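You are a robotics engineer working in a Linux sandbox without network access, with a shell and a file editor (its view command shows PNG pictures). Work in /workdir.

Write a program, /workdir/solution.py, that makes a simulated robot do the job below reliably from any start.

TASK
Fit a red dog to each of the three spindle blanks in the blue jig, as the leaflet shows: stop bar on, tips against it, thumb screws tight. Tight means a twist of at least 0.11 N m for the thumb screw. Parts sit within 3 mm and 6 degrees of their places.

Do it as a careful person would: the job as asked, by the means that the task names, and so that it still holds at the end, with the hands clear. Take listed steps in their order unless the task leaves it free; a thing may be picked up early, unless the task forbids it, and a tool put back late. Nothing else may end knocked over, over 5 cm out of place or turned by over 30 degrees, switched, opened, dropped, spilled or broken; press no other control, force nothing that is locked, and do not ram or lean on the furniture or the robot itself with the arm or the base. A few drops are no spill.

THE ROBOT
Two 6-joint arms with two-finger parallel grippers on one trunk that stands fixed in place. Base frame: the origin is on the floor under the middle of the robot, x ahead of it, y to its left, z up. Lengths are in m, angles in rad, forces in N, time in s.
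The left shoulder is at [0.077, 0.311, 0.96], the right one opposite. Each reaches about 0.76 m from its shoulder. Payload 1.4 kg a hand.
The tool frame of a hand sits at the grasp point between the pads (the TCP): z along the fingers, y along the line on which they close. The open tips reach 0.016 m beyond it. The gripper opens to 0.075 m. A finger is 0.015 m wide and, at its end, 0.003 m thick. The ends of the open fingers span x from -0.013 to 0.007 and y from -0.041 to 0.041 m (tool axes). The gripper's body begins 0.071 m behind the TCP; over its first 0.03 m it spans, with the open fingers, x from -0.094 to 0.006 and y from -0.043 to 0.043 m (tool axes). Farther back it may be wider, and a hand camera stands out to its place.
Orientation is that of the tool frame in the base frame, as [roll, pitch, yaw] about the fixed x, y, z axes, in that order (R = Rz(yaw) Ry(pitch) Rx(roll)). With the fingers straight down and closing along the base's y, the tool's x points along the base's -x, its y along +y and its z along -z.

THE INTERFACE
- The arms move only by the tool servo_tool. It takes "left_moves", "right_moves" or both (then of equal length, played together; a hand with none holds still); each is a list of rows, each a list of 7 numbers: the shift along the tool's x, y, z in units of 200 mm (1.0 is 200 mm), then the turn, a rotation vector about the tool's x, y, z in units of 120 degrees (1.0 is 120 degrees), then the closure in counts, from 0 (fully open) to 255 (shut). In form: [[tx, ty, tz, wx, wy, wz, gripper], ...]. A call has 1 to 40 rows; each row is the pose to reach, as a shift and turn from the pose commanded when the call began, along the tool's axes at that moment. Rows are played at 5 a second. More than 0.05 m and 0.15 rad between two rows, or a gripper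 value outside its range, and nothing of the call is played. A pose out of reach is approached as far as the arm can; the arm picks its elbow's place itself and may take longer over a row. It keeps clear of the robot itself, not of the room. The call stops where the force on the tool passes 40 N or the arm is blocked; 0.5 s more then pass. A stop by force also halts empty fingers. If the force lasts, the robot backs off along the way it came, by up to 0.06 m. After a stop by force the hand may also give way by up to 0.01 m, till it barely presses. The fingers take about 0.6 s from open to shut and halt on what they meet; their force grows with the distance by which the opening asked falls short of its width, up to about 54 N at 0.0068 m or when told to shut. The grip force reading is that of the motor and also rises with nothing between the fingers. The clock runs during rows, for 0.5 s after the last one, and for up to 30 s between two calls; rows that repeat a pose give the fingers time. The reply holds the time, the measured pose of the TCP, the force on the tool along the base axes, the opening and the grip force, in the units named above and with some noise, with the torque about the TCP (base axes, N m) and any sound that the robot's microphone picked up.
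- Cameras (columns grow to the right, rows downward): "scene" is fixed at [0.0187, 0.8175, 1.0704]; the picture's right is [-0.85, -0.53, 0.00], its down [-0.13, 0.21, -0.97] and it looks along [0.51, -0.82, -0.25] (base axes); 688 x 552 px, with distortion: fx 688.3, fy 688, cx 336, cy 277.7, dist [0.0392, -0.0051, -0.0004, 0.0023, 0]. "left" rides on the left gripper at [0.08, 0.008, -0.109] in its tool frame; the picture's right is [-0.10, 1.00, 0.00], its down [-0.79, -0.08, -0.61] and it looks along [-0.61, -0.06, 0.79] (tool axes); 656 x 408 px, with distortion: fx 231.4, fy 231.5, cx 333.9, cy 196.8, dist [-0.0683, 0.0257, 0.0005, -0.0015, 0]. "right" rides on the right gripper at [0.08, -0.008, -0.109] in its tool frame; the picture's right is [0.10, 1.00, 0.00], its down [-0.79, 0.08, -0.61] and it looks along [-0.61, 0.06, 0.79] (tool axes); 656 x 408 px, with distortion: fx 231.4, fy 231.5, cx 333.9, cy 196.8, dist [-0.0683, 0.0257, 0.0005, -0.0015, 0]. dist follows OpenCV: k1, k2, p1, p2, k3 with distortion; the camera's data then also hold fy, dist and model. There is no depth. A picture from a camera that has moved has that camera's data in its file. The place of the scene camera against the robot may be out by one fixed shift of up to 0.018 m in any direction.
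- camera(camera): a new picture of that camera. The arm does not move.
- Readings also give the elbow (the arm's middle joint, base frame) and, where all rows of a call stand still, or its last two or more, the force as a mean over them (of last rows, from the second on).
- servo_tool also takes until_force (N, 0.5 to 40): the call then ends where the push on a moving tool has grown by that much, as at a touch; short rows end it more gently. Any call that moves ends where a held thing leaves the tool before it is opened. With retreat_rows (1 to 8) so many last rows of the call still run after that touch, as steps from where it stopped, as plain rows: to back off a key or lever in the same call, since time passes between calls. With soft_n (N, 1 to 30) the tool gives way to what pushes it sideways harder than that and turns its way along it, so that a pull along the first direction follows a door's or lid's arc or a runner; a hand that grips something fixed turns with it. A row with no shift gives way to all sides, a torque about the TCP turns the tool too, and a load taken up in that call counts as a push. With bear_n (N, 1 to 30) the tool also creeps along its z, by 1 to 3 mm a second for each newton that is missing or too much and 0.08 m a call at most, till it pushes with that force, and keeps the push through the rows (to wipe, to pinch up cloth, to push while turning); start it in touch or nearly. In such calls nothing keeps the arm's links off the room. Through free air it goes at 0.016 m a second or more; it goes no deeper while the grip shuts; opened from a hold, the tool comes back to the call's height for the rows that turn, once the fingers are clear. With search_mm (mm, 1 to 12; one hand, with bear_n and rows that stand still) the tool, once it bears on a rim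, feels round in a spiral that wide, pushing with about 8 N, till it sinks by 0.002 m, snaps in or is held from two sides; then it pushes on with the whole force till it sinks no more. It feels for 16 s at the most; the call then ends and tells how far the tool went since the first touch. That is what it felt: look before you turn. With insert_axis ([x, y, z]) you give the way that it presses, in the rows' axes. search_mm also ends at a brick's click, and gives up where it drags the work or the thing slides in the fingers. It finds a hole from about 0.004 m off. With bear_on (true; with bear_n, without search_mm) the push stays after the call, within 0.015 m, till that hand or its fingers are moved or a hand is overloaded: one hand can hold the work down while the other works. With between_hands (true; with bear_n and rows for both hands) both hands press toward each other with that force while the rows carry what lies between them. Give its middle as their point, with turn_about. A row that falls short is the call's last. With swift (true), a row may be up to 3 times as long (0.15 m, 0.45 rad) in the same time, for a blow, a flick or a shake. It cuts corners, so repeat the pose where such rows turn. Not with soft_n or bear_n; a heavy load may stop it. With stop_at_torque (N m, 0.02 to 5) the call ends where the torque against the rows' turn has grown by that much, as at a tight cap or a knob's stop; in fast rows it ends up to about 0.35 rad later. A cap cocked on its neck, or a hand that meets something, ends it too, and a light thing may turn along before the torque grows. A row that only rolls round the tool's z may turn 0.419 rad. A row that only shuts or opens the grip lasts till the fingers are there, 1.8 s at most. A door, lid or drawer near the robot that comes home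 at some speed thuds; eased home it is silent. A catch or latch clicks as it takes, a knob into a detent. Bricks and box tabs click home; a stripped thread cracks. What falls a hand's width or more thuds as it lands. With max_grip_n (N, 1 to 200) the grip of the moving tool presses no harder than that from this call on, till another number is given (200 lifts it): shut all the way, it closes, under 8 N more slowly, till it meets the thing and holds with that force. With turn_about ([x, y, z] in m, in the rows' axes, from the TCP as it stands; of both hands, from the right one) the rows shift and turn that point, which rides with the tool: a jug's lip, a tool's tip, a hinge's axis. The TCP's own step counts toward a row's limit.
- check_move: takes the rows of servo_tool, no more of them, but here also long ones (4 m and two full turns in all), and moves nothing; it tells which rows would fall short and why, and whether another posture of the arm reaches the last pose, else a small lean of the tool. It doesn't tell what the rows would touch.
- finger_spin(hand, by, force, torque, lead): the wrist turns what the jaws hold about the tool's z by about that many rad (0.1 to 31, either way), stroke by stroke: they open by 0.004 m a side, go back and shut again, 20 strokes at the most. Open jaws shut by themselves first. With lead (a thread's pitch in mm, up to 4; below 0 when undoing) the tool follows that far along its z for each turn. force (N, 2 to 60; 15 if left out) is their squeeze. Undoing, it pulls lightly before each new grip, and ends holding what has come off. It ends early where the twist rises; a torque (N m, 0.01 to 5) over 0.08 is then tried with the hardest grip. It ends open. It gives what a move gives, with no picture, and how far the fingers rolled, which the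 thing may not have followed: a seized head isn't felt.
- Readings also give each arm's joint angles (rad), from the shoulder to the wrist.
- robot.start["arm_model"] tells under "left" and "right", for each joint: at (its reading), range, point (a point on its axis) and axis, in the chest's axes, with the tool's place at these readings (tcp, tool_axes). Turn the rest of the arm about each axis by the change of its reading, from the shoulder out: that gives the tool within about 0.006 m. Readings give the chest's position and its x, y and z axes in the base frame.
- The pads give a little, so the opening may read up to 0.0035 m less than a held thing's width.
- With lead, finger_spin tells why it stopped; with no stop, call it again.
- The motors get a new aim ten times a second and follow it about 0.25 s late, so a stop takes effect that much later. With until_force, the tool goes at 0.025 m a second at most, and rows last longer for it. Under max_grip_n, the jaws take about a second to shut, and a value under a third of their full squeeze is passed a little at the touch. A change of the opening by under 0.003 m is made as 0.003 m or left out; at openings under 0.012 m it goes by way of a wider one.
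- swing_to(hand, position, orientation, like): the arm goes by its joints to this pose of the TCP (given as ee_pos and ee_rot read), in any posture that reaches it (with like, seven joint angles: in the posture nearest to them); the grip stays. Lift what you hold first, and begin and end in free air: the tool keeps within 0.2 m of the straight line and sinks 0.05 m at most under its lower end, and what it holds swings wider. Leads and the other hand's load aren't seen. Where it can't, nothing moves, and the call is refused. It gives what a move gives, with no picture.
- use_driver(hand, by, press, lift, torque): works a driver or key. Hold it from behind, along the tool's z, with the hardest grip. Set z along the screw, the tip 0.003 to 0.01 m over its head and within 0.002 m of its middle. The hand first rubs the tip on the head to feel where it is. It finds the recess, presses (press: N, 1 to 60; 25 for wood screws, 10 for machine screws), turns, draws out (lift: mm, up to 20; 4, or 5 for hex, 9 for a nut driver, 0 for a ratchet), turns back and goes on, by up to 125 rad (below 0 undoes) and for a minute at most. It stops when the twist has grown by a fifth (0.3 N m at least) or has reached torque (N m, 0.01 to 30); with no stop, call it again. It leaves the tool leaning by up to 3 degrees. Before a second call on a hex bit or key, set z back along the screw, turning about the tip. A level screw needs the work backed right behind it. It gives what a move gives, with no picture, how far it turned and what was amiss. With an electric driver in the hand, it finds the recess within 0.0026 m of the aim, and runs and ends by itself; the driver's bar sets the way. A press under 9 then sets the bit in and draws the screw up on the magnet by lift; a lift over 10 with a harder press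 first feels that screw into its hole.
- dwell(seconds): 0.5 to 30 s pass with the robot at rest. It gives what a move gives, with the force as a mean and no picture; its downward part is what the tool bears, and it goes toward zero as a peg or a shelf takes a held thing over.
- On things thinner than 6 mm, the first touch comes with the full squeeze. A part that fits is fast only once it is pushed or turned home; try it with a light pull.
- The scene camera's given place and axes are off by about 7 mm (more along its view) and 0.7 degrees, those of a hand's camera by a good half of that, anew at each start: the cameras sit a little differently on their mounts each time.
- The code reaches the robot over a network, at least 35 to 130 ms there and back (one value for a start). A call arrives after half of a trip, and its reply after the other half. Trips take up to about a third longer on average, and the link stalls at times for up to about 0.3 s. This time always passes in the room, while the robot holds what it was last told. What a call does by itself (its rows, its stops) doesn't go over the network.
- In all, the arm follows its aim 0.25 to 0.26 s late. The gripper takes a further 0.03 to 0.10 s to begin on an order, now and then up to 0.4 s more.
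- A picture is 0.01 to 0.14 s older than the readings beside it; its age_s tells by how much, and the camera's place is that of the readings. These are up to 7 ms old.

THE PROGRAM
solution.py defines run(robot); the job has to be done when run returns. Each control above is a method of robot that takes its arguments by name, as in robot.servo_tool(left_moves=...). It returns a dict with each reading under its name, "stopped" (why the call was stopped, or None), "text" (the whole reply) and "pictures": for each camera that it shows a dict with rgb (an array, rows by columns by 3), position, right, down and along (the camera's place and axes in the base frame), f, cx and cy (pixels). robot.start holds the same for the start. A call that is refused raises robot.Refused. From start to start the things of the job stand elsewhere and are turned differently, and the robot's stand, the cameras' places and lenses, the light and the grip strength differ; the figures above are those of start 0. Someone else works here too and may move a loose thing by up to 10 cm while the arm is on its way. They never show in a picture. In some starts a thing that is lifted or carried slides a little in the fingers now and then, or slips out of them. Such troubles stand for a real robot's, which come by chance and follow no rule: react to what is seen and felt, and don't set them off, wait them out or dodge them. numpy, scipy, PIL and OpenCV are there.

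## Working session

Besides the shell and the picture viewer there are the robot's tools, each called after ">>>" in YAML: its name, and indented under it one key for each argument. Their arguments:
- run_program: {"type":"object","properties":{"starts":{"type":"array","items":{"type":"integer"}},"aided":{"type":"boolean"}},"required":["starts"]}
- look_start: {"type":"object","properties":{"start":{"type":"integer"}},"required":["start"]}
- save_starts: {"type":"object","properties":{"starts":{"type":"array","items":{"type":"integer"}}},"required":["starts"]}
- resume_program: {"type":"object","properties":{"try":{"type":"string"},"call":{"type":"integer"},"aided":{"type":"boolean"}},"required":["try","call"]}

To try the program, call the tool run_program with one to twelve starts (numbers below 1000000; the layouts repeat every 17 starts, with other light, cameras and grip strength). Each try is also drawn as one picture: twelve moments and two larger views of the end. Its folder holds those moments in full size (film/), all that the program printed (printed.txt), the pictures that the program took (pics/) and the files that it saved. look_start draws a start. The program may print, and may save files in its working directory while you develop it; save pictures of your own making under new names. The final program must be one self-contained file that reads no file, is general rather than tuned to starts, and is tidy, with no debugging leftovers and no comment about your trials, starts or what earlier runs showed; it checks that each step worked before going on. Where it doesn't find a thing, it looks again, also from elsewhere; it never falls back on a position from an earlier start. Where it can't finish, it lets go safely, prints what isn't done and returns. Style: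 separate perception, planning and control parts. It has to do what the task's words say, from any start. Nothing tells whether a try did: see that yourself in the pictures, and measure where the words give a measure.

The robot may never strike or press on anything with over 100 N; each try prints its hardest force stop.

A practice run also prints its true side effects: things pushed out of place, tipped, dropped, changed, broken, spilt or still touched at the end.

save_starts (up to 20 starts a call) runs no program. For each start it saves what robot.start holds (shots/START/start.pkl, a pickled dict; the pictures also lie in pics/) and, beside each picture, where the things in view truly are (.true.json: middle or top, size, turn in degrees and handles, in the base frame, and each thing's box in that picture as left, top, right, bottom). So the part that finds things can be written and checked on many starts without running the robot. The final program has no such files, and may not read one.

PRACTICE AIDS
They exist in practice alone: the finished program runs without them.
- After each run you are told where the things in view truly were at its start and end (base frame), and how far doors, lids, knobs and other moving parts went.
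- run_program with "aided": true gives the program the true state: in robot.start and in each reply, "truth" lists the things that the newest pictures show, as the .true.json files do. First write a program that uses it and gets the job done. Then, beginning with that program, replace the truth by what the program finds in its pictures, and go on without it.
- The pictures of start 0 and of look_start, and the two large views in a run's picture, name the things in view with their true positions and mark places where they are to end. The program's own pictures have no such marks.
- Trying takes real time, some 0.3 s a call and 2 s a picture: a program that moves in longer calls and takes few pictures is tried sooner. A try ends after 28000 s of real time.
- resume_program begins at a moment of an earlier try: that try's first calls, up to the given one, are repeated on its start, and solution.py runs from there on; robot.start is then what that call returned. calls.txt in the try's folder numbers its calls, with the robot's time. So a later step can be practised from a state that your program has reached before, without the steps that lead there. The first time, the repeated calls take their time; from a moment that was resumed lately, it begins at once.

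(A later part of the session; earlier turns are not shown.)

```bash
cd /workdir; sed -n 1070,1540p solution.py
```

```text
    The attitudes are the ways in which it usually lies, and the period is the turn after which
    it looks the same. It shows at least an area of its colour, and a fit of it has a least
    quality and a least support, which is a number of edge points.
    """
    count: int
    colour: str
    attitudes: tuple = (np.eye(4),)
    period: float = 360 * DEG
    area: float = 0.0
    least: float = 0.45
    support: int = 50


@dataclass
class Measure:
    """A part's pose by some pictures, with the quality and the support of that fit."""
    kind: Kind
    pose: np.ndarray
    quality: float
    support: float

    @property
    def merit(self):
        """The quality, marked down where few edge points bear it out."""
        return self.quality * self.support / (self.support + 0.6 * self.kind.support)

    @property
    def convincing(self):
        return (self.quality >= self.kind.least and self.support >= self.kind.support
                and in_work_area(self.pose[:3, 3]))


FITTINGS = {'jig': Kind(1, 'blue', area=0.004), 'leaflet': Kind(1, 'white', area=0.01),
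            'dog board': Kind(1, 'wood', area=0.006), 'blank board': Kind(1, 'wood', area=0.006)}
PARTS = {'bar': Kind(1, 'yellow', (np.eye(4), turn(Y, 90 * DEG)), 180 * DEG, 4e-4, 0.68),
         'dog': Kind(3, 'red', (np.eye(4), turn(Y, 90 * DEG), turn(X, DOG_ON_EDGE)),
                     360 * DEG, 8e-5, 0.52),
         'screw': Kind(3, 'yellow', tuple(turn(Y, np.array([0, 45, 70, 93, 180]) * DEG)),
                       360 * DEG, 8e-5),
         'blank': Kind(3, 'steel', (turn(Y, 90 * DEG),), 360 * DEG, 3e-4, 0.54, 175)}
BOARDS, LONG, ROUND = ('dog board', 'blank board'), ('bar', 'blank'), ('blank', 'screw')
CLEAR = 0.78  # the quality of a fit that leaves no doubt
SETTLED = stiffness(np.array([0.02, 0.02, 0.3]) * DEG, np.array([1, 1, 0.02]) * MM)
SLIDING = stiffness(0.3 * DEG, 3 * MM)
STRAYING_CAMERA = stiffness(0.6 * DEG, 3 * MM)
ON_TABLE = stiffness(np.array([0.02, 0.02, 10]) * DEG, np.array([15, 15, 0.02]) * MM)


def on_level(shot, pixel, height):
    """Where a pixel's ray comes down to a height."""
    ray = shot.ray(pixel)
    return shot.eye + ray * (height - shot.eye[2]) / min(ray[2], -1e-3)


def in_work_area(point):
    return bool(np.all((point > WORKTOP.shape.low)[:2] & (point < WORKTOP.shape.high)[:2]))


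def best_few(guesses, count, distance, angle):
    """The best rated of (rating, pose) pairs, leaving out those that are nearly alike."""
    kept = []
    for _, pose in sorted(guesses, key=lambda guess: -guess[0]):
        twists = [twist_between(pose, other) for other in kept]
        if all(norm(t[:3]) > angle or norm(t[3:]) > distance for t in twists):
            kept.append(pose)
            if len(kept) == count:
                break
    return kept


def try_poses(shots, kind, poses, offsets, scenery, slack):
    """Rates each pose at the best of some offsets."""
    guesses = []
    for pose in poses:
        ratings = rate_guesses(shots, Thing(kind, pose), offsets, scenery, slack)
        guesses.append((ratings.max(), shift(offsets[ratings.argmax()]) @ pose))
    return guesses


def slid(offsets, thing, slides):
    """Each of some offsets with each of some slides along a thing's length."""
    return (slides[:, None, None] * thing.lengthwise + offsets).reshape(-1, 3)


def likeliest(fits, expected):
    """The best of some fits of a part; one that lies off the expected pose has to match better."""
    def merit(fit):
        jump = twist_between(expected, fit.poses[-1])
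        doubt = min(15 * norm(jump[3:]) + 0.4 * norm(jump[:3]), 0.16)
        return fit.match[0] * fit.support[0] / (fit.support[0] + 6) - doubt

    return max(fits, key=merit)


def unrest(part, scenery):
    """How far a part is sunk into the fittings, or half as far as either end of it is afloat."""
    skin, in_hole = skin_of([part]), part.kind not in LONG and part.pose[2, 2] > 0.9
    fittings = [thing for thing in scenery if thing.kind in FITTINGS and not in_hole]
    gaps = distances(skin, scenery + [FURNITURE], 0.02)
    along = (skin - part.middle) @ (part.lengthwise * [1, 1, 0])
    afloat = max(gaps[along < 0.012].min(), gaps[along > -0.012].min())
    return max(-distances(skin, fittings + [FURNITURE], 0.0).min(), afloat / 2)


def blank_pose(jig, slot, short):
    """The pose of a blank whose tip is some mm short of the bar."""
    middle = np.array([slot, PIN_Y - 8 - BLANK_LENGTH / 2 - short, BLANK_HEIGHT]) * MM
    return jig.pose @ shift(middle) @ turn(X, 90 * DEG)


def free_notches(things, jigs=()):
    """Poses of blanks in the notches of their board, and of some jigs, where none is known."""
    places = [board.pose @ shift(np.array([0, y, RACK_HEIGHT]) * MM) @ turn(Y, 90 * DEG)
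              for board in things if board.kind == 'blank board' for y in RACK_Y]
    places += [blank_pose(jig, slot, 20) for jig in jigs for slot in SLOT_X]
    taken = [thing.middle for thing in things if thing.kind == 'blank']
    return [place for place in places if all(norm(spot - place[:3, 3]) > 0.03 for spot in taken)]


class Scene:
    """All that is known to be on the table; a held part is not among it."""

    def __init__(self):
        self.things = []

    def all(self, *kinds):
        return [thing for thing in self.things if thing.kind in kinds]

    def one(self, kind):
        return next(iter(self.all(kind)), None)

    def loose(self, kind):
        return [part for part in self.all(kind) if not part.seated]

    def others(self, *things):
        return [thing for thing in self.things if thing not in things]

    def blobs(self, shot, kind, height):
        """Area and middle pixel of the patches of a kind's colour that nothing known explains."""
        mask = (shot.traces(kind.colour, self.things) == 1).astype(np.uint8)
        mask = cv2.morphologyEx(mask, cv2.MORPH_CLOSE, np.ones((3, 3)))
        _, _, boxes, middles = cv2.connectedComponentsWithStats(mask)
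        found = []
        for count, pixel in zip(boxes[1:, cv2.CC_STAT_AREA], middles[1:]):
            if count > 25:
                point = on_level(shot, pixel, height)
                depth = (point - shot.eye) @ shot.pose[:3, 2]
                area = count * (depth / shot.lens[0, 0]) ** 2
                near = kind in FITTINGS.values() or norm(point - shot.eye) < 0.48
                if near and in_work_area(point) and area > kind.area:
                    found.append((count, pixel))
        return found

    def close_in(self, shot, name, pose, scenery):
        """Fits the jig or a board to one picture, from within a centimetre.

        Gives the quality of the fit, the pose on the table and the pose as the camera sees it.
        """
        near = np.arange(-12, 13, 2) * MM
        _, pose = max(try_poses([shot], name, pose @ turn(Z, np.arange(-6, 7, 2) * DEG),
                                grid(near, near, [0]), scenery, 2), key=lambda guess: guess[0])
        fit = align([shot], [Thing(name, pose)], [ON_TABLE], scenery, (8, 6, 4, 3, 2, 2),
                    [10 * ROUGH_CAMERA])
        enough = fit.support[0] / (fit.support[0] + 0.05 * len(SHAPES[name].points))
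        seen = inv(fit.poses[0]) @ fit.poses[1]
        colours = colour_match([shot], Thing(name, shot.pose @ seen), scenery)
        return fit.match[0] * enough * min(1.0, 0.5 + min(colours.values())), pose, seen

    def find_fittings(self, names, shot):
        """Looks for the jig, or for the boards, in each near patch of their colour."""
        if all(self.one(name) for name in names):
            return
        height, wide = TABLE_TOP + 0.02, np.arange(-90, 91, 9) * MM
        for _, pixel in sorted(self.blobs(shot, FITTINGS[names[0]], height),
                               key=lambda blob: -blob[0])[:3]:
            anchor = np.r_[on_level(shot, pixel, height)[:2], TABLE_TOP]
            if all(self.one(name) for name in names) or norm(anchor - shot.eye) > 0.5:
                continue
            rated = []
            for name in names:
                looks = 'full ' + name if name in BOARDS else name
                poses = (shift(anchor) @ turn(Z, np.arange(0, 360, 8) * DEG)
                         @ shift(-SHAPES[name].middle * [1, 1, 0]))
                coarse = try_poses([shot], looks, poses, grid(wide, wide, [0]), self.things, 5)
                poses = best_few(coarse, 5, 1.0, 20 * DEG)
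                rated += [(*self.close_in(shot, looks, pose, self.things)[:2], name)
                          for pose in poses + [pose @ turn(Z, np.pi) for pose in poses[:2]]]
            rated.sort(key=lambda entry: -entry[0])
            quality, pose, name = rated[0]
            runner_up = max(rival for rival, other, kind in rated
                            if kind != name or other[:3, 0] @ pose[:3, 0] < 0.9)
            if quality > max(0.62, runner_up + 0.06) and not self.one(name):
                self.things.append(Thing(name, pose))

    def find_leaflet(self, shots):
        """Looks for the white sheet that stands behind the work."""
        behind = grid((0.75, 0.85), np.arange(-0.4, 0.41, 0.1), TABLE_TOP + np.array([0, 0.1, 0.2]))
        views = sorted(shots, key=lambda shot: -shot.cells(shot.pixels(behind))[2].sum())[:9]
        poses = shift([0.75, 0, TABLE_TOP]) @ turn(Z, np.arange(-35, 36, 5) * DEG)
        offsets = grid(np.arange(-150, 151, 8), np.arange(-400, 401, 12), [0]) * MM
        guesses = try_poses(views, 'leaflet', poses, offsets, self.things, 5)
        fits = [align(views, [Thing('leaflet', pose)], [ON_TABLE], self.things, (12, 9, 7, 5, 4, 3))
                for pose in best_few(guesses, 4, 0.03, 2 * DEG)]
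        fit = max(fits, key=lambda fit: fit.match[0])
        if fit.match[0] > 0.55:
            self.things.append(Thing('leaflet', fit.poses[-1]))

    def sight(self, shot, fitting, spread):
        """A fitting's pose as one picture shows it, for the calibration; None if unclear."""
        scenery = self.others(fitting)
        wide = np.linspace(-spread, spread, 2 * round(spread / 0.006) + 1)
        poses = fitting.pose @ turn(Z, np.array([-5, 0, 5]) * DEG)
        guesses = try_poses([shot], fitting.kind, poses, grid(wide, wide, [0]), scenery, 4)
        quality, _, seen = max((self.close_in(shot, fitting.kind, pose, scenery)
                                for pose in best_few(guesses, 2, 0.012, 1)), key=lambda e: e[0])
        if quality < 0.58:
            return None
        fit = align([shot], [fitting.at(shot.pose @ seen)], [FIXED], (), (3, 2), [ROUGH_CAMERA])
        seen = inv(fit.poses[0]) @ shot.pose @ seen
        return Sighting(shot.readings, fitting, seen, fit.weights[0])

    def register(self, shots):
        """Corrects the camera poses by the jig and the boards; a missing board is sought anew."""
        marks = self.all('jig', *BOARDS)
        fit = align(shots, marks, [FIXED if m.kind == 'jig' else SETTLED for m in marks],
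                    self.others(*marks))
        gone = [mark for mark, match, support in zip(marks, fit.match, fit.support)
                if mark.kind != 'jig' and match < 0.35 and support > 0.4 * len(mark.shape.points)]
        if gone:
            self.things = self.others(*gone)
        else:
            for shot, pose, weight in zip(shots, fit.poses, fit.weights):
                shot.pose, shot.weight = pose, weight
            for mark, pose, match in zip(marks, fit.poses[len(shots):], fit.match):
                if mark.kind in BOARDS and match > 0.6:
                    mark.pose = pose
        for shot in shots:
            self.find_fittings(BOARDS, shot)

    def measure(self, shots, part, weight=FREE, reaches=(5, 3, 2, 2)):
        """Fits a part, and rates the fit by its edges, its colour and how the part would rest."""
        scenery, colour = self.others(part), PARTS[part.kind].colour
        fit = align(shots, [part], [weight], scenery, reaches)
        part = part.at(fit.poses[-1])
        traces = np.full(10, UNTOLD)
        for shot in shots:
            points = painted_points(shot, part, scenery + shot.bystanders)[colour]
            near = cv2.dilate(shot.traces(colour, scenery), np.ones((3, 3)))
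            traces = np.r_[traces, shot.sample(near, points)]
        share = np.average(traces, weights=np.where(traces == UNTOLD, 0.25, 1))
        quality = fit.match[0] * min(1.0, share / 0.75)
        quality *= np.interp(unrest(part, scenery) / MM, (2.5, 7), (1, 0.6))
        return Measure(PARTS[part.kind], part.pose, quality, fit.support[0])

    def shows(self, shot, part):
        """Whether enough of a part is in view to track it."""
        return len(outline(shot, shot.pose, part, self.others(part))[0]) > 50

    def locate(self, shot, scenery=()):
        """Corrects a camera's pose by the jig, what is seated on it and the boards."""
        seated = [part for part in self.all('bar', 'dog', 'blank') if part.seated]
        marks = self.all('jig', *BOARDS) + seated
        scenery, start = self.others(*marks) + list(scenery), shot.pose
        weights = [SETTLED if mark.kind in BOARDS else FIXED for mark in marks]

        def fit_from(pose):
            shot.pose = pose
            fit = align([shot], marks, weights, scenery, (6, 4, 3, 2, 2), [STRAYING_CAMERA])
            jump = norm((fit.poses[0] - start)[:3, 3])
            return fit.match @ fit.support / (fit.support.sum() + 25) - 10 * jump, fit

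        fits = [fit_from(start)]
        if fits[0][0] < 0.7 and fits[0][1].support.sum() > 80:
            offsets = grid(*[np.arange(-10, 11, 2) * MM] * 3)
            ratings = sum(rate_guesses([shot], mark, offsets, self.others(mark), 2)
                          for mark in marks[:3])
            fits += map(fit_from, best_few(zip(ratings, shift(-offsets) @ start), 3, 0.005, 1))
        match, fit = max(fits, key=lambda entry: entry[0])
        if match > 0.5:
            shot.pose, shot.weight = fit.poses[0], fit.weights[0]
        else:
            shot.pose, shot.weight = start, STRAYING_CAMERA

    def track(self, shots, part, weight, others=()):
        """Fits a part from where it is expected, or from other poses; tells whether it is seen."""
        scenery = self.others(part)
        fits = [align(shots, [part], [weight], scenery, (3, 3, 2, 2))]
        if fits[0].match[0] < 0.85:
            near = np.arange(-6, 7, 1.5) * MM
            slides = [-48, -36, -24, -12, 12, 24, 36, 48] if part.kind in LONG else []
            poses = [part.pose, *others, *shift(np.outer(slides, part.lengthwise) * MM) @ part.pose]
            guesses = try_poses(shots, part.kind, poses, grid(near, near, near), scenery, 1)
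            fits += [align(shots, [part.at(pose)], [weight], scenery, (3, 3, 2, 2))
                     for pose in best_few(guesses, 4, 0.002, 3 * DEG)]
        fit = likeliest(fits, part.pose)
        if fit.match[0] < 0.5 or fit.support[0] < 20:
            return False
        part.pose = fit.poses[-1]
        for shot, pose in zip(shots, fit.poses):
            shot.pose = pose
        return True

    def gauge_along(self, shots, part, pose, slides):
        """Measures how far along a pose's z a part lies, within some slides, and moves it there."""
        for shot in shots:
            self.locate(shot)
        scenery, offsets = self.others(part), np.outer(slides, pose[:3, 2])
        (_, guess), = try_poses(shots, part.kind, [pose], offsets, scenery, 1)
        fit = align(shots, [part.at(guess)], [SLIDING], scenery, (3, 2, 2))
        slide = (fit.poses[-1] - pose)[:3, 3] @ pose[:3, 2]
        part.pose = pose @ shift(slide * Z)
        return slide

    def spot(self, shot, pixel, shots, colour):
        """The point on a pixel's ray that has a colour in all pictures that show it."""
        points = np.array([on_level(shot, pixel, TABLE_TOP + h) for h in np.arange(4, 110, 2) * MM])
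        free = np.min([t.shape.distances(carry(inv(t.pose), points), 0.05)
                       for t in self.all(*FITTINGS) + [FURNITURE]], axis=0)
        votes = np.where(unhidden(shot.eye, points, self.all(*FITTINGS)) & (free > 2 * MM), 0, -9.0)
        votes -= np.abs(free - 11 * MM) / 0.05
        for other in shots:
            row, column, inside = other.cells(other.pixels(points))
            density = cv2.GaussianBlur(other.colour(colour).astype(np.float32), (0, 0), 4)
            seen = inside & unhidden(other.eye, points, self.all(*FITTINGS))
            votes += np.where(seen, density[row, column], 0.3)
        return points[votes.argmax()]

    def resting_guesses(self, name, anchor, shots):
        """Poses near a point in the attitudes in which a kind of part usually lies."""
        kind, guesses = PARTS[name], []
        near, wide = np.arange(-4, 5, 2) * MM, np.arange(-8, 9, 2) * MM
        yaw_step, travel, slack = (6 * DEG, 48, 3) if name in LONG else (15 * DEG, 12, 1)
        slides = np.arange(-travel, travel + 1, 4) * MM
        for attitude in kind.attitudes:
            upright_screw = name == 'screw' and abs(attitude[2, 2]) > 0.99
            yaws = [0.0] if upright_screw else np.arange(0, kind.period, yaw_step)
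            for pose in shift(anchor) @ turn(Z, yaws) @ attitude:
                offsets = (grid(wide, wide, wide[1:-1]) if name == 'screw'
                           else slid(grid(near, near, near[::2]), Thing(name, pose), slides))
                guesses += try_poses(shots, name, [pose], offsets, self.things, slack)
        return best_few(guesses, 5, 0.01, 25 * DEG)

    def tumbled_guesses(self, name, anchor, shots):
        """Poses of any attitude near a point, bred to cover a part's traces in all pictures."""
        random, shape, colour = np.random.default_rng(0), SHAPES[name], PARTS[name].colour
        points, owners = SKINS[name]
        points = random.choice(points[np.array(shape.colours)[owners] == colour], 32)
        maps = [cv2.GaussianBlur(shot.traces(colour, self.things), (0, 0), 1) for shot in shots]

        def cover(spots):
            above = spots[..., 2] > TABLE_TOP - 3 * MM
            return above * sum(shot.sample(traces, spots) for shot, traces in zip(shots, maps))

        def fittest(broods, count):
            ratings = np.array([cover(carry_all(brood, points)).mean(1) for brood in broods])
            best = np.arange(len(broods))[:, None], np.argsort(-ratings)[:, :count]
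            return ratings[best].ravel(), broods[best].reshape(-1, 4, 4)

        extent = np.minimum(shape.size + 0.01, (1, 1, 0.05))
        seeds = anchor + random.uniform(-1, 1, (100000, 3)) * extent
        seeds = seeds[np.argsort(-cover(seeds))[:3000]]
        seeds = seeds[np.argsort(distances(seeds, self.things, 0.0) < -MM, kind='stable')[:400]]
        spins = Rotation.from_quat(random.normal(size=(40000, 4))).as_rotvec().reshape(10, 4000, 3)
        ratings, poses = fittest(shift(random.choice(seeds, (10, 4000))) @ turn(spins)
                                 @ shift(-random.choice(points, (10, 4000))), 12)
        strides = np.clip((shape.high - shape.low) / 0.03, 1, 3)
        for spread in np.array([6, 5, 4, 3, 2, 1.5, 1]) * MM:
            sizes = np.linspace(0, spread, 50)[:, None]
            steps, spins = random.normal(size=(2, len(poses), 50, 3)) * sizes
            broods = poses[:, None] @ shift(steps * strides) @ turn(spins / shape.size)
            ratings, poses = fittest(broods, 1)
        if name in ROUND:
            axes, middles = poses[:, :3, 2], poses[:, :3, 3]
            poses = shift(middles) @ turn(Z, heading(axes)) @ turn(Y, angle_between(axes, Z))
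        return best_few(zip(ratings, poses), 12, 0.008, 20 * DEG)

    def varied_guesses(self, name, pose, shots):
        """The likeliest poses among some that are a little turned from a pose, or end for end."""
        near = np.array([-2, 0, 2]) * MM
        steps = np.array([-1, 0, 1]) * min(0.005 / SHAPES[name].size, 14 * DEG)
        turns = turn(grid(steps, steps, [0] if name in ROUND else steps * 2))
        if name == 'blank':
            turns = np.r_[turns, turn(X, [np.pi])]
        slides = np.arange(-12, 13, 3) * MM if name in LONG else np.zeros(1)
        offsets = slid(grid(near, near, near), Thing(name, pose), slides)
        guesses = try_poses(shots, name, pose @ turns, offsets, self.things, 1)
        return best_few(guesses, 4, 0.002, 2 * DEG)

    def best_fit(self, name, poses, shots, rivals=()):
        """The best of the fits that start from some poses, and of some rival fits."""
        fits = [self.measure(shots, Thing(name, pose), reaches=(7, 5, 3, 2, 2)) for pose in poses]
        return max([*rivals, *fits], key=lambda fit: fit.merit)

    def recognise(self, name, anchor, shots, expected=()):
        """The best fit of a part near a point; ever wider guesses are tried while it is unclear."""
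        fit = self.best_fit(name, [*expected, *self.resting_guesses(name, anchor, shots)], shots)
        if fit.quality < CLEAR and name != 'screw':
            fit = self.best_fit(name, self.tumbled_guesses(name, anchor, shots), shots, [fit])
        for _ in range(3):
            if 0.3 < fit.quality < CLEAR:
                last = fit
                fit = self.best_fit(name, self.varied_guesses(name, fit.pose, shots), shots, [fit])
                if fit.merit < last.merit + 0.01:
                    break
        return fit

    def adopt(self, name, fit):
        """Takes a part in if its fit is good enough, and gives it."""
        if not fit.convincing:
            return None
        self.things.append(Thing(name, fit.pose))
        return self.things[-1]

    def find_parts(self, name, shots, wanted):
        """Looks for parts of a kind until the scene has the wanted number."""
        kind, tried = PARTS[name], []
        for _ in range(6):
            if len(self.all(name)) >= wanted:
                return
            blobs = sorted(((count, shot, pixel) for shot in shots
                            for count, pixel in self.blobs(shot, kind, TABLE_TOP + 0.02)),
                           key=lambda blob: -blob[0])
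            anchors = (self.spot(shot, pixel, shots, kind.colour) for _, shot, pixel in blobs)
            anchor = next((a for a in anchors if all(norm(a - b) > 0.012 for b in tried)), None)
            if anchor is None:
                return
            tried.append(anchor)
            self.adopt(name, self.recognise(name, anchor, self.best_views(anchor, shots)))

    def best_views(self, point, shots, count=3):
        """The nearest shots that show a point."""
        showing = [shot for shot in shots if shot.cells(shot.pixels(point))[2]
                   and unhidden(shot.eye, point[None] + 5 * MM * Z, self.all(*FITTINGS))[0]]
        return sorted(showing or shots, key=lambda shot: norm(shot.eye - point))[:count]

    def find_racked_blanks(self, shots, wanted):
        """Looks for blanks, either way round, in the notches of their board and of the jig."""
        for place in free_notches(self.things, self.all('jig')):
            if len(self.all('blank')) < wanted:
                views = self.best_views(place[:3, 3], shots)
                slides = np.arange(-30, 31, 2)[:, None] * MM * place[:3, 2]
                guesses = try_poses(views, 'blank', [place, place @ turn(X, np.pi)], slides,
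                                    self.things, 1)
                self.adopt('blank', self.best_fit('blank', [pose for _, pose in guesses], views))

    def update(self, shots, wanted):
        """Brings the scene up to date with new pictures; wanted tells the parts not in a hand."""
        self.register(shots)
        for part in self.all(*PARTS):
            views = [shot for shot in shots if norm(shot.eye - part.middle) < 0.32]
            if views and not part.seated:
                fit = self.measure(views, part)
                if fit.support > 80 and fit.quality < 0.35:
                    self.things.remove(part)
                elif fit.support > 80 and fit.quality > 0.5 and len(views) > 1:
                    part.pose = fit.pose
        self.find_racked_blanks(shots, wanted['blank'])
        for name in PARTS:
            self.find_parts(name, shots, wanted[name])


# ======================================================================================
# Planning: clearance, routes and viewpoints
# ======================================================================================

WIDE_OPEN = 0.075
JOINT_MARGIN = 0.1  # kept from the ends of the joints' ranges
ARMS_APART = 0.07  # kept between the arms, on top of any margin
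```

```bash
cd /workdir; sed -n 1540,2165p solution.py
```

```text
def resample(chain, waypoints, stride, swing):
    """Joint angles along waypoints, in even steps of at most a stride and a swing of the tool."""
    waypoints = np.array(waypoints)
    fine = np.concatenate([np.linspace(a, b, int(np.abs(b - a).max() / 0.1) + 1, endpoint=False)
                           for a, b in zip(waypoints, waypoints[1:])] + [waypoints[-1:]])
    poses = chain.tool(fine)
    twists = twist_between(poses[:-1], poses[1:])
    effort = np.r_[0, np.cumsum(np.maximum(norm(twists[:, 3:], axis=1) / stride,
                                           norm(twists[:, :3], axis=1) / swing) + 1e-9)]
    marks = np.linspace(0, effort[-1], int(np.ceil(effort[-1])) + 1)
    return np.array([np.interp(marks, effort, column) for column in fine.T]).T


def straight(start, end):
    """Poses along a straight line from one pose to another."""
    twist = twist_between(start, end)
    count = int(max(norm(twist[3:]) / 0.004, norm(twist[:3]) / 0.04)) + 2
    return np.array([nudge(start, twist * share) for share in np.linspace(0, 1, count)])


def rest_joints(chain):
    """The posture in which an arm waits, clear of the work."""
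    return chain.joints(shift([0.26, 0.44 * chain.sign, 1.0]) @ FINGERS_DOWN)


class Mover:
    """An arm as the planner sees it: with its opening and its load, among obstacles."""

    def __init__(self, chain, gap, obstacles, other_arm, load=None):
        self.chain, self.obstacles, self.other_arm = chain, obstacles, other_arm
        self.things = hand_things(np.eye(4), gap) + ([load] if load else [])
        self.points = skin_of(self.things)

    def room(self, joints, limit):
        """The clearance of hand, load and forearm in a posture, up to a limit."""
        _, elbow, wrist, _, tool = self.chain.links(joints)
        links = skin_of([Thing('forearm', elbow), Thing('wrist', wrist)])
        points = np.r_[carry(tool, self.points), links]
        return min(distances(points, self.obstacles, limit).min(),
                   distances(points, self.other_arm, limit + ARMS_APART).min() - ARMS_APART)

    def rough_rooms(self, tools, limit):
        """An upper bound of the room at many tool poses, by a few points of the hand."""
        few = self.points[ConvexHull(self.points).vertices[::4]]
        points = carry_all(tools, few).reshape(-1, 3)
        rooms = np.minimum(distances(points, self.obstacles, limit),
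                           distances(points, self.other_arm, limit + ARMS_APART) - ARMS_APART)
        return rooms.reshape(len(tools), -1).min(1)

    def is_clear(self, waypoints, margin):
        """Whether a path keeps a margin, or else the room that its nearer end has."""
        path = resample(self.chain, waypoints, 0.012, 0.08)
        places = self.chain.tool(path)[:, :3, 3]
        ends = [(places[k], self.room(path[k], margin)) for k in (0, -1)]
        for joints, place in zip(path[1:-1], places[1:-1]):
            needed = min(room - MM + 0.3 * norm(place - end) for end, room in ends)
            if self.room(joints, margin) < min(needed, margin - MM):
                return False
        return True

    def exits(self, joints):
        """Postures by which to leave a posture or come to it: ever higher ones, then roomy ones."""
        lifts = np.clip(joints + np.outer((0, 0.06, 0.12, 0.2, 0.3, 0.45), (0, -1, 0, 1, 0, 0)),
                        JOINT_LOW + JOINT_MARGIN, JOINT_HIGH - JOINT_MARGIN)
        upward = shift(0.05 * grid((-1, 0, 1), (-1, 0, 1), [1]))
        steps = self.chain.joints(upward @ self.chain.tool(joints))
        steps = sorted(steps[self.chain.room(steps) > 0], key=lambda step: -self.room(step, 0.06))
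        return [*lifts, *steps[:2]]

    def route(self, start, end):
        """Joint waypoints of a clear path, raised or drawn in as far as it takes."""
        pairs = sorted(itertools.product(enumerate(self.exits(start)), enumerate(self.exits(end))),
                       key=lambda pair: pair[0][0] + pair[1][0])
        first, last = (np.r_[joints[0], rest_joints(self.chain)[1:]] for joints in (start, end))
        options = [[start, out, back, end] for (_, out), (_, back) in pairs]
        options += [[start, out, *middle, back, end] for (j, out), (k, back) in pairs if j == k
                    for middle in ([first], [last], [first, last])]
        for margin in (0.022, 0.012):
            for waypoints in options:
                if self.is_clear(waypoints, margin):
                    return waypoints
        raise Setback('no clear path')


def viewpoints(mover, mount, here, probes, reach, eyes=(), margin=0.03):
    """Joint angles, best first, from which a hand camera sees some points well.

    reach is the range of distances. The view is to differ from those of some other eyes.
    A long thing is best seen broadside, and only the angle around it counts.
    """
    random, count = np.random.default_rng(len(eyes)), 40000
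    target = probes.mean(0)
    tilt, bearing = random.uniform(0, 65 * DEG, count), random.uniform(-np.pi, np.pi, count)
    tools = (turn(Z, bearing) @ turn(Y, tilt) @ turn(Z, random.uniform(-np.pi, np.pi, count))
             @ FINGERS_DOWN)
    aside, above = random.uniform(-0.7, 0.7, count), random.uniform(0.05, 0.6, count)
    sight = np.einsum('nij,nj->ni', (tools @ mount)[:, :3, :3],
                      unit(np.c_[aside, -above, np.ones(count)]))
    distance = random.uniform(*reach, count)
    tools[:, :3, 3] = target - sight * distance[:, None] - (tools @ mount)[:, :3, 3]
    cameras, joints = tools @ mount, mover.chain.joints(tools)
    cost = 12 * distance + 0.3 * np.abs(joints - here).max(1) + 0.3 * tilt
    cost += np.abs(aside) * 0.7 + np.abs(above - 0.4) + 0.7 * sight[:, 2]
    _, extents, axes = np.linalg.svd(probes - target)
    if extents[0] > 3 * extents[1]:
        cost, axes = cost + 1.5 * (sight @ axes[0]) ** 2, axes[1:]
    for eye in eyes:
        apart = angle_between(-sight @ axes.T, axes @ (eye - target))
        cost += 3 * np.exp(-(apart / (45 * DEG)) ** 2)
    usable = np.nonzero((mover.chain.room(joints) > JOINT_MARGIN) & (sight[:, 2] < -0.35)
                        & (tools[:, 2, 3] > TABLE_TOP + margin + 0.02))[0]
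    usable, rated = usable[mover.rough_rooms(tools[usable], margin) >= margin], []
    fittings = [thing for thing in mover.obstacles if thing.kind in FITTINGS]
    cost[usable] += 2 * ~unhidden(target, cameras[usable, :3, 3], fittings)
    for k in usable[np.argsort(cost[usable])][:1000]:
        tool, eye = tools[k], cameras[k, :3, 3]
        if mover.room(joints[k], margin) >= margin:
            own = [thing.at(tool @ thing.pose) for thing in mover.things if thing.kind != 'camera']
            local = carry(inv(cameras[k]), probes)
            seen = (np.abs(local[:, :2]) < local[:, 2:] * [1.25, 0.78]).all(1)
            seen &= unhidden(eye, probes, own + mover.obstacles + mover.other_arm)
            rated.append((cost[k] + 5 * (1 - seen.mean()), k))
            if len(rated) == 200 or (len(rated) > 5 and min(rated)[0] < cost[k]):
                break
    return [joints[k] for _, k in sorted(rated)[:6]]


# ======================================================================================
# Planning: grips and places
# ======================================================================================

@dataclass
class Grips:
    """Ways to hold a part: tool poses in the part's frame, widths, costs and the points held."""
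    poses: np.ndarray
    widths: np.ndarray
    costs: np.ndarray
    points: np.ndarray = None


def grips_around(*spots, is_round=False):
    """Grips from all sides at (point, closing axis, width, depths, cost) spots, given in mm.

    A depth tells how far beyond the TCP the point lies; the deeper in the jaws, the better.
    On a round part, grips that differ only by a roll about its z are left out.
    """
    rows = []
    for point, axis, width, depths, cost in spots:
        point = np.array(point) * MM
        frame = shift(point) @ turn(np.cross(Y, axis), 90 * DEG)
        flips = [0] if is_round and not axis[2] else [0, np.pi]
        angles = [0] if is_round and axis[2] else np.arange(0, 360, 6) * DEG
        for depth, flip, angle in itertools.product(depths, flips, angles):
            pad = np.array([min(0.35 * depth - 2, 2), 0, depth]) * MM
            rows.append((frame @ turn(Y, angle) @ turn(Z, flip) @ shift(-pad), width * MM,
                         cost + 0.008 * (depth ** 2 - min(depths) ** 2), point))
    return Grips(*map(np.array, zip(*rows)))


SCREW_TIP = HEAD_HEIGHT / 2 - SCREW_LENGTH
GRIPS = {
    'bar': grips_around(*[((0, y, 0), axis, width, (6, 10, 15), abs(y) / 30)
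                          for y in (0, 15, -15, 35, -35) for axis, width in ((X, 16), (Z, 22))]),
    'dog': grips_around(((0, 0, 2), X, 11.8, (3, 5, 7, 10, 13), 0),
                        ((0, 0, 0), Y, 24.2, (6, 9, 12), 2), ((0, 0, 13), Y, 14.1, (9, 12), 1.5)),
    'blank': grips_around(*[((0, 0, z), Y, 8, (5, 8, 11, 13), abs(z) / 50)
                            for z in (-40, -25, -13, -10, -7, -4, -1, 15, 32)],
                          ((0, 0, 59), Y, 11.6, (7, 11), 1.5), is_round=True),
    'screw': grips_around(((0, 0, 0), Y, 2 * HEAD_RADIUS, (5, 7, 9, 11, 13), 0),
                          *[((0, 0, z), Y, 5, (10, 13), 2) for z in (-17, -23)],
                          ((0, 0, -12), Y, 10.4, (8, 11, 13), 2),
                          ((0, 0, -11.8), Z, SCREW_LENGTH, (9, 12), 3),
                          ((0, 0, -2.2), Z, COLLAR_END, [20.5], 4), is_round=True)}

# The turns after which a part looks and fits the same.
ROLLS = turn(Z, np.arange(0, 360, 6) * DEG)
SYMMETRIES = {'bar': turn(np.array([0 * X, X, Y, Z]), np.pi), 'dog': ROLLS[::30],
              'blank': ROLLS, 'screw': ROLLS}

# A part that the jaws meet askew comes square with them as they shut: turns that it may take.
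SKEWS = {'bar': grid([0], (-25, -17, -9, 0, 9, 17, 25), np.arange(-48, 49, 12)) * DEG,
         'dog': grid([0], [-12, 0, 12], [-20, -10, 0, 10, 20]) * DEG,
         'blank': np.zeros((1, 3)), 'screw': np.zeros((1, 3))}


def hand_samples():
    """Points on the shut hand, densest at the tips, and their travel per metre of opening."""
    points = skin_of(hand_things(np.eye(4), 0))
    spread = skin_of(hand_things(np.eye(4), 1)) - points
    spacing = np.select([points[:, 2] > -0.012, points[:, 2] > -0.04], [0.003, 0.007], 0.014)
    cells = np.c_[(points / spacing[:, None]).round(), spread[:, 1], spacing]
    corners = ConvexHull(points + 0.02 * spread).vertices
    kept = np.union1d(np.unique(cells, axis=0, return_index=True)[1], corners)
    return points[kept], spread[kept]


HAND_POINTS, HAND_SPREAD = hand_samples()
HAND_ALLOWANCE = 0.04 * np.maximum(norm(HAND_POINTS, axis=1) - 0.02, 0)
HAND_CORNERS = ConvexHull(HAND_POINTS + 0.02 * HAND_SPREAD).vertices
GRAZING, LEAST_ROOM, AMPLE_ROOM = -1.5 * MM, 1.0 * MM, 4 * MM
SIDE_ROOM = 4.5 * MM  # between an open jaw and the part
TOUCH = 0.6 * MM  # by which a fingertip may come down onto what lies under the part
HOVER = 0.03  # from a part to where the hand begins its way to it
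WRIST_ASKEW = 0.6  # the sine below which two axes of the wrist are too nearly in line


def hand_rooms(tools, gaps, obstacles):
    """The clearance of a hand at each of some tool poses, with an opening for each."""
    local = HAND_POINTS + gaps[:, None, None] * HAND_SPREAD
    points = carry_all(tools, local) + TOUCH * Z
    rooms = distances(points.reshape(-1, 3), obstacles, 0.015).reshape(len(tools), -1)
    return (rooms - HAND_ALLOWANCE).min(1)


def way_out(tools):
    """The direction nearest to straight up in which open jaws can leave a part."""
    closing = tools[..., :3, 1]
    return unit(Z - closing * closing[..., 2:])


def posture_costs(chain, tools):
    """What speaks against tool poses: infinite where the arm cannot take them over the table."""
    if len(tools) > 200:
        return np.concatenate([posture_costs(chain, half) for half in np.array_split(tools, 2)])
    lowest = (tools[..., 2, :3] @ (HAND_POINTS + 0.02 * HAND_SPREAD)[HAND_CORNERS].T).min(-1)
    usable = (tools[..., 2, 2] < -0.35) & (lowest + tools[..., 2, 3] > TABLE_TOP)
    joints = np.full((*usable.shape, 6), np.nan)
    joints[usable] = chain.joints(tools[usable])
    room, flatness = chain.room(joints), 1 + tools[..., 2, 2]
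    costs = 4 * np.maximum(0.35 - room, 0) + 0.6 * flatness + 8 * np.maximum(flatness - 0.47, 0)
    costs += 12 * np.maximum(WRIST_ASKEW - np.sin(joints[..., 4]), 0)
    return np.where(room > JOINT_MARGIN / 2, costs, np.inf)


def roomiest(paths, gaps, costs, obstacles, needed=LEAST_ROOM):
    """Of some paths of an open hand, with their costs, the best one and its cost with clearance."""
    best, least = None, np.inf
    order = np.argsort(costs)[:min(np.isfinite(costs).sum(), 24)]
    for batch in np.array_split(order, [2, 8]):
        batch = batch[costs[batch] < least]
        rooms = np.full(len(batch), AMPLE_ROOM)
        for stage in range(paths.shape[1]):
            fit = rooms > needed
            if fit.any():
                rooms[fit] = np.minimum(rooms[fit], hand_rooms(
                    paths[batch[fit], stage], gaps[batch[fit]], obstacles))
        for k, room in zip(batch, rooms):
            total = costs[k] + 2 * ((AMPLE_ROOM - room) / (3 * MM)) ** 2 + 6 * (room < LEAST_ROOM)
            if room > needed and total < least:
                best, least = k, total
    return best, least


def with_ways_out(tools):
    """Each tool pose, and poses on the way out from it."""
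    steps = np.array([0, 0.3, 0.6, 1])[:, None] * HOVER * way_out(tools)[:, None]
    return shift(steps) @ tools[:, None]


class Options:
    """For each grip a lower bound of its cost, which becomes exact when its best way is sought."""

    def __init__(self, costs):
        self.costs, self.bounds, self.ways = costs, costs.min(1), {}

    def best(self, number):
        """The best way for a grip, or None if it has none."""
        if number not in self.ways:
            self.ways[number], self.bounds[number] = self.find_best(number)
        return self.ways[number]


class Pickups(Options):
    """The ways in which an arm can take up a part, unlike some that were tried in vain."""

    def __init__(self, chain, part, obstacles, tried=()):
        self.chain, self.part, self.obstacles = chain, part, obstacles
        self.grips, skews = GRIPS[part.kind], SKEWS[part.kind]
        pivots = shift(self.grips.points)[:, None]
        turns = ROLLS if part.kind in ROUND else turn(skews)
        self.tools = part.pose @ pivots @ turns @ (inv(pivots) @ self.grips.poses[:, None])
        slope = np.abs(self.tools[..., 2, 1])
        self.askew = (np.where(slope < 0.72, 1.5 * slope ** 2, np.inf)
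                      + 6 * np.sum(skews ** 2, axis=1) + 2 * norm(skews, axis=1))
        for tool in tried:
            unlike = norm((self.tools[..., :3, 1:] - tool[:3, 1:]) * [1.2, 1.2, 30], axis=(-2, -1))
            self.askew += 1.5 * np.exp(-(unlike / 0.7) ** 2)
< truncated lines 289-307 >
... self.obstacles, GRAZING)
        return None if k is None else (tools[k], gaps[k]), cost


@dataclass
class Place:
    """Where a part is to go: its poses on the way in, from hovering to home.

    The part may be let go as much as drop above its home. It counts as being there within
    the leeway: an angle, a distance across its own z and one along it.
    """
    kind: str
    way: np.ndarray
    grip_costs: object = None
    drop: float = 0.0
    leeway: tuple = (4 * DEG, 1.8 * MM, 1.8 * MM)

    @property
    def pose(self):
        return self.way[-1]

    def home(self, pose):
        """Of the home poses that the part's symmetry makes alike, the one nearest to a pose."""
        if self.kind in ROUND:
            local = inv(self.pose) @ pose
            roll = np.arctan2(local[1, 0] - local[0, 1], local[0, 0] + local[1, 1])
            return self.pose @ turn(Z, roll)
        homes = self.pose @ SYMMETRIES[self.kind]
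        return homes[np.argmin(norm(twist_between(homes, pose)[:, :3], axis=1))]

    def holds(self, part):
        """Whether a part is in this place, within the leeway."""
        error = twist_between(np.eye(4), inv(self.home(part.pose)) @ part.pose)
        return all(norm(piece) < most for piece, most in zip(np.split(error, [3, 5]), self.leeway))


class Deliveries(Options):
    """The ways in which an arm can bring a part to a place, for each of some grips."""

    def __init__(self, chain, place, grips, obstacles, may_drop=False):
        self.place, self.grips, self.obstacles = place, grips, obstacles
        self.drop = place.drop if may_drop else 0.0
        self.alike = place.way @ SYMMETRIES[place.kind][:, None]
        tools = shift([0 * Z, self.drop * Z]) @ self.alike[:, [0, -1]] @ grips.poses[:, None, None]
        holding = place.grip_costs(grips) if place.grip_costs else 0
        super().__init__(posture_costs(chain, tools).max(-1) + np.reshape(holding, (-1, 1)))

    def find_best(self, number):
        """The part's poses on the best way in with a grip, and the cost."""
        tools = self.alike @ self.grips.poses[number]
        releases = shift(self.drop * Z) @ tools[:, -1]
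        paths = np.concatenate([with_ways_out(releases), tools[:, :-1]], 1)
        gaps = np.full(len(tools), self.grips.widths[number] + SIDE_ROOM)
        k, cost = roomiest(paths, gaps, self.costs[number], self.obstacles)
        return None if k is None else self.alike[k], cost


@dataclass
class Transfer:
    """How to take a part: tool pose, opening, the expected hold, and where it is to go."""
    tool: np.ndarray
    opening: float
    grip: np.ndarray
    width: float
    place: Place
    cost: float


def best_transfer(pickups, deliveries, limit=np.inf):
    """The best grip that both takes a part up and brings it to a place, if there is one."""
    grips, best = pickups.grips, None

    def cost(number=slice(None)):
        return grips.costs[number] + pickups.bounds[number] + deliveries.bounds[number]

    for number in np.argsort(cost())[:300]:
        if cost(number) >= limit:
            break
        deliveries.best(number)
        if cost(number) < limit and pickups.best(number) and cost(number) < limit:
            best = Transfer(*pickups.best(number), grips.poses[number], grips.widths[number],
                            deliveries.place, cost(number))
            limit = best.cost - 0.1
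    return best


# How a part may be set down to be taken anew: as it is let go, as it comes to rest, and the cost.
RESTS = {'bar': [(0 * X, 0 * X, 0), (90 * DEG * X, 90 * DEG * X, 4)],
         'dog': [(90 * DEG * Y, 90 * DEG * Y, 0), (DOG_ON_EDGE * X, DOG_ON_EDGE * X, 0.5)],
         'blank': [(89 * DEG * Y, 89 * DEG * Y, 0)],
         'screw': [(70 * DEG * Y, 70 * DEG * Y, 0), (90 * DEG * Y, 90 * DEG * Y, 1),
                   (112 * DEG * Y, 90 * DEG * Y, 3)]}
REGRIP_COST = 3.0


def free_spots(chain, part, obstacles):
    """Two spots on the table, within easy reach, with room for a part and a hand."""
    spots = grid(np.arange(0.34, 0.6, 0.02), np.arange(-0.38, 0.53, 0.02), [TABLE_TOP + 0.008])
    room = distances(spots, [thing for thing in obstacles if thing is not FURNITURE], 0.15)
    costs = (20 * np.abs(norm((spots - chain.base[:3, 3])[:, :2], axis=1) - 0.36)
             + 40 * np.maximum(part.shape.size + 0.06 - room, 0)
             + 2 * norm(spots - part.middle, axis=1))
    costs[room < part.shape.size + 0.015] = np.inf
    first = spots[costs.argmin()]
    costs[norm(spots - first, axis=1) < 0.1] = np.inf
    return first, spots[costs.argmin()]


def on_table(kind, spot, attitude):
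    """The pose of a part that touches the table at a spot."""
    lowest = carry(attitude, SKINS[kind][0])[:, 2].min()
    return shift([*spot[:2], TABLE_TOP - lowest]) @ attitude


def rests(chain, part, obstacles):
    """Poses in which a part may be let go, the poses in which it then lies, and the costs."""
    for notch in free_notches(obstacles) if part.kind == 'blank' else ():
        yield notch, notch, -1
    for spot, yaw, (*attitudes, cost) in itertools.product(
            free_spots(chain, part, obstacles), np.arange(0, 360, 45) * DEG, RESTS[part.kind]):
        yield *(on_table(part.kind, spot, turn(Z, yaw) @ turn(spin)) for spin in attitudes), cost


def staging_places(chains, part, deliveries, obstacles, limit=np.inf):
    """Places from which a part can be taken anew, with their costs, the best first."""
    places = []
    for chain, onward in zip(chains, deliveries):
        if np.isfinite(onward.bounds.min()):
            for let_go, at_rest, cost in rests(chain, part, obstacles):
                pickups = Pickups(chain, part.at(at_rest), obstacles)
                second = best_transfer(pickups, onward, limit - cost)
                places.append((cost + REGRIP_COST + (second.cost if second else 3 * REGRIP_COST),
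                               Place(part.kind, lowering(let_go, 30), drop=6 * MM)))
    return sorted(places, key=lambda entry: entry[0])


def upright_releases(chain, load, obstacles):
    """Places at which an upright hand can let its load go just above the table, however it lies."""
    reach = skin_of([load] + hand_things(np.eye(4), 0))[:, 2].max() + 3 * MM
    yaws = np.arange(0, 360, 60) * DEG
    for spot, yaw in itertools.product(free_spots(chain, load, obstacles), yaws):
        tool = shift([*spot[:2], TABLE_TOP + reach]) @ turn(Z, yaw) @ FINGERS_DOWN
        yield Place(load.kind, lowering(tool @ load.pose, 30))


def plan_transfer(chains, part, place, obstacles, tried):
    """The arm and the transfer that bring a part to a place, or to a spot for a better grip."""
    grips, best, limit = GRIPS[part.kind], (None, None), np.inf
    pickups = [Pickups(chain, part, obstacles, tried) for chain in chains]
    deliveries = [Deliveries(chain, place, grips, obstacles) for chain in chains]
    for k in range(len(chains)):
        transfer = best_transfer(pickups[k], deliveries[k], limit)
        if transfer:
            best, limit = (k, transfer), transfer.cost
    if limit < REGRIP_COST + 3:
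        return best
    for cost, aside in staging_places(chains, part, deliveries, obstacles, limit):
        for k, chain in enumerate(chains):
            if cost + 1 < limit and np.isfinite(pickups[k].bounds.min()):
                ways_aside = Deliveries(chain, aside, grips, obstacles)
                first = best_transfer(pickups[k], ways_aside, limit - cost)
                if first:
                    best, limit = (k, first), first.cost + cost - 0.3
    return best


FINGERTIP = np.array([2, 0, 15]) * MM
RAKE_STROKE, RAKE_COST = 0.06, 7.0


def dragged(part, spot, stroke):
    """A part as it lies after a spot of it was dragged over the table."""
    lever = (spot - part.middle) * [1, 1, 0]
    spin = np.cross(lever, stroke) / (lever @ lever + (part.shape.size / 2) ** 2)
    return part.at(shift(stroke) @ swivel(part.pose, spot, spin))


def awkwardness(chain, part, things):
    """How far out or hemmed in a part lies; infinite if it is inside a thing or off the table."""
    skin = skin_of([part])
    rooms = distances(skin + 2 * MM * Z, things, 0.03)
    if rooms.min() < 2 * GRAZING or not in_work_area(part.middle):
        return np.inf
    reach = norm((skin - chain.base[:3, 3])[:, :2], axis=1).min()
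    return 40 * max(abs(reach - 0.4) - 0.1, 0) - 100 * rooms.mean()


def rake_strokes(chain, part, obstacles):
    """Fingertip places behind a part or on its edge, the strokes from there, and the costs."""
    skin, things = skin_of([part]), [thing for thing in obstacles if thing is not FURNITURE]
    at_present = awkwardness(chain, part, things)
    spots = part.middle + np.outer((0, -0.6, 0.6), part.shape.size * part.lengthwise)
    directions = (turn(Z, heading(part.lengthwise)) @ ROLLS[::5])[:, :3, 0]
    for spot, ahead in itertools.product(spots, directions):
        section = skin[np.abs((skin - spot) @ np.cross(Z, ahead)) < 4 * MM]
        edge = np.r_[(spot + ((section - spot) @ ahead).min() * ahead)[:2], section[:, 2].max()]
        stages = [awkwardness(chain, dragged(part, edge, share * RAKE_STROKE * ahead), things)
                  for share in (0.25, 0.5, 0.75, 1)]
        if np.isfinite(stages).all() and stages[-1] < at_present:
            cost = 2 * max(3 + stages[-1] - at_present, 0) + 30 * norm(edge - spot)
            for doubt, (beyond, below) in enumerate(((14, 10), (7, 5), (0, 0), (-7, 0))):
                yield edge - (beyond * ahead + below * Z) * MM, RAKE_STROKE * ahead, cost + doubt


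def plan_rake(chain, part, obstacles):
    """The first and the last tool pose in which shut fingertips drag a part, and the cost."""
    bearing, tilt, roll = grid((-30, 0, 30), np.arange(0, 66, 8), np.arange(0, 360, 30)).T * DEG
    hands = (turn(Z, heading(part.middle - chain.base[:3, 3]) + bearing) @ turn(Y, -tilt)
             @ turn(Z, roll) @ FINGERS_DOWN @ shift(-FINGERTIP))
    best, least = None, np.inf
    for tip, stroke, cost in sorted(rake_strokes(chain, part, obstacles), key=lambda way: way[2]):
        if cost < least:
            paths = shift([tip, tip + HOVER * Z, tip + stroke / 2, tip + stroke]) @ hands[:, None]
            costs = cost + posture_costs(chain, paths).max(1)
            k, total = roomiest(paths, np.zeros(len(paths)), costs, obstacles)
            if total < least:
                best, least = paths[k, [0, -1]], total
    return best, least


def lowering(pose, *heights):
    """A way straight down to a pose, by way of some heights (mm) above it."""
    return shift(np.array(heights + (0,))[:, None] * MM * Z) @ pose


def bar_place(jig):
    """Over both pins, down on their block."""
    home = jig.pose @ shift(np.array([0, PIN_Y, PIN_BLOCK_TOP + 11]) * MM) @ turn(Z, 90 * DEG)
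    return Place('bar', lowering(home, 48, 35), drop=8 * MM)


def dog_place(jig, slot):
    """Tail down in a slot, with the bore in line with the notches."""
    home = jig.pose @ shift(np.array([slot, 0, BORE_HEIGHT]) * MM) @ turn(Z, 90 * DEG)
    return Place('dog', lowering(home, 54, 41), drop=12 * MM)


def blank_place(jig, slot):
    """In the notches and through the dog; the last of the way is left to a push."""

    def between_plates(grips):
        """A grip between the notched plates, if possible."""
        return np.where(np.abs(grips.poses[:, 2, 3] - 0.01) < 0.03, 0, 2)

    way = np.r_[lowering(blank_pose(jig, slot, 31), 25), [blank_pose(jig, slot, 7)]]
    return Place('blank', way, between_plates, leeway=(3 * DEG, 2.5 * MM, 11 * MM))


def plan_push(chain, home, obstacles):
    """Tool poses that bring shut fingertips from behind to the collar of a blank, and the cost."""
    ahead = -home[:3, 2]
    sideways, forward, face, twist = grid(np.arange(-45, 46, 15), (-12, 0, 12),
                                          (-90, 0, 90), (-15, 0, 15)).T
    upright = (turn(Z, heading(ahead)) @ turn(X, sideways * DEG) @ turn(Y, forward * DEG)
               @ turn(X, np.pi))
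    contact = np.where(face[:, None] == 0, (7, 0, 7), np.outer(-face / 90, 5 * Y) + (-2, 0, 7)) * MM
    tools = (shift(carry(home, BLANK_LENGTH / 2 * MM * Z)) @ upright @ turn(Z, (face + twist) * DEG)
             @ shift(-contact))
    paths = shift([HOVER * Z - 0.026 * ahead, -0.026 * ahead, -0.006 * ahead]) @ tools[:, None]
    costs = posture_costs(chain, paths).max(1) + (np.abs(forward) + np.abs(twist)) / 50
    k, cost = roomiest(paths, np.zeros(len(paths)), costs, obstacles + [Thing('blank', home)])
    return None if k is None else [*paths[k, :2], tools[k]], cost


# Depths (mm) of a screw's tip in its dog: where the thread takes, and where it meets the blank.
SCREW_START, SCREW_END = 7.0, 13.1
NEAR_SEAT = SCREW_END - 1.5


def screw_pose(dog, depth):
    """The pose of a screw whose tip is some mm below the top of a dog."""
    return dog.pose @ shift((DOG_TOP - SCREW_TIP - depth) * MM * Z)


def screw_depth(dog, pose):
    """How many mm below the top of a dog the tip of a screw is."""
    return DOG_TOP - carry(inv(dog.pose) @ pose, SCREW_TIP * MM * Z)[2] / MM


def screw_place(dog):
    """Standing in the threaded hole of a dog, not yet turned."""
    def on_head(grips):
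        """A grip on the head, and if possible one in which the head does not hide the shank."""
        hidden = angle_between(carry_all(grips.poses, CAMERA_SEAT[None] * MM)[:, 0], Z) < 24 * DEG
        across_head = np.abs(grips.widths - 2 * HEAD_RADIUS * MM) < 3.5 * MM
        return np.where(across_head, 1.5 * hidden, np.inf)

    return Place('screw', lowering(screw_pose(dog, SCREW_START), 28, 8), on_head,
                 leeway=(9 * DEG, 3.5 * MM, 8 * MM))


TURNING_GAP = 2 * (HEAD_RADIUS * MM + SIDE_ROOM)
LONGEST_STROKE = 24  # in steps of ROLLS


def plan_strokes(chain, dog, obstacles):
    """Tool poses, in a screw's frame, of the best clockwise stroke on its head, and the merit."""
    best, most = None, 0.0
    ends = np.array([screw_pose(dog, depth) for depth in (SCREW_START - 15, SCREW_END + 2)])
    for tilt in np.arange(-48, 49, 8) * DEG:
        grips = ROLLS[::-1] @ turn(Y, np.pi + tilt) @ shift(np.array([0, 0, -8]) * MM)
        tools = ends[:, None] @ grips
        costs = posture_costs(chain, tools).max(0)
        free = costs < 1.0
        if free.any():
            gaps = np.full(free.sum(), TURNING_GAP)
            free[free] = hand_rooms(tools[1, free], gaps, obstacles) > AMPLE_ROOM
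        for first in np.nonzero(free)[0]:
            run = (first + np.arange(LONGEST_STROKE + 1)) % len(grips)
            run = run[np.cumprod(free[run]) > 0]
            merit = (len(run) - 1) * (1 - 0.5 * costs[run].mean()) * (1 - 0.3 * abs(tilt))
            if merit > most:
                best, most = grips[run], merit
    return best, most


# ======================================================================================
# Control: one arm
# ======================================================================================
```

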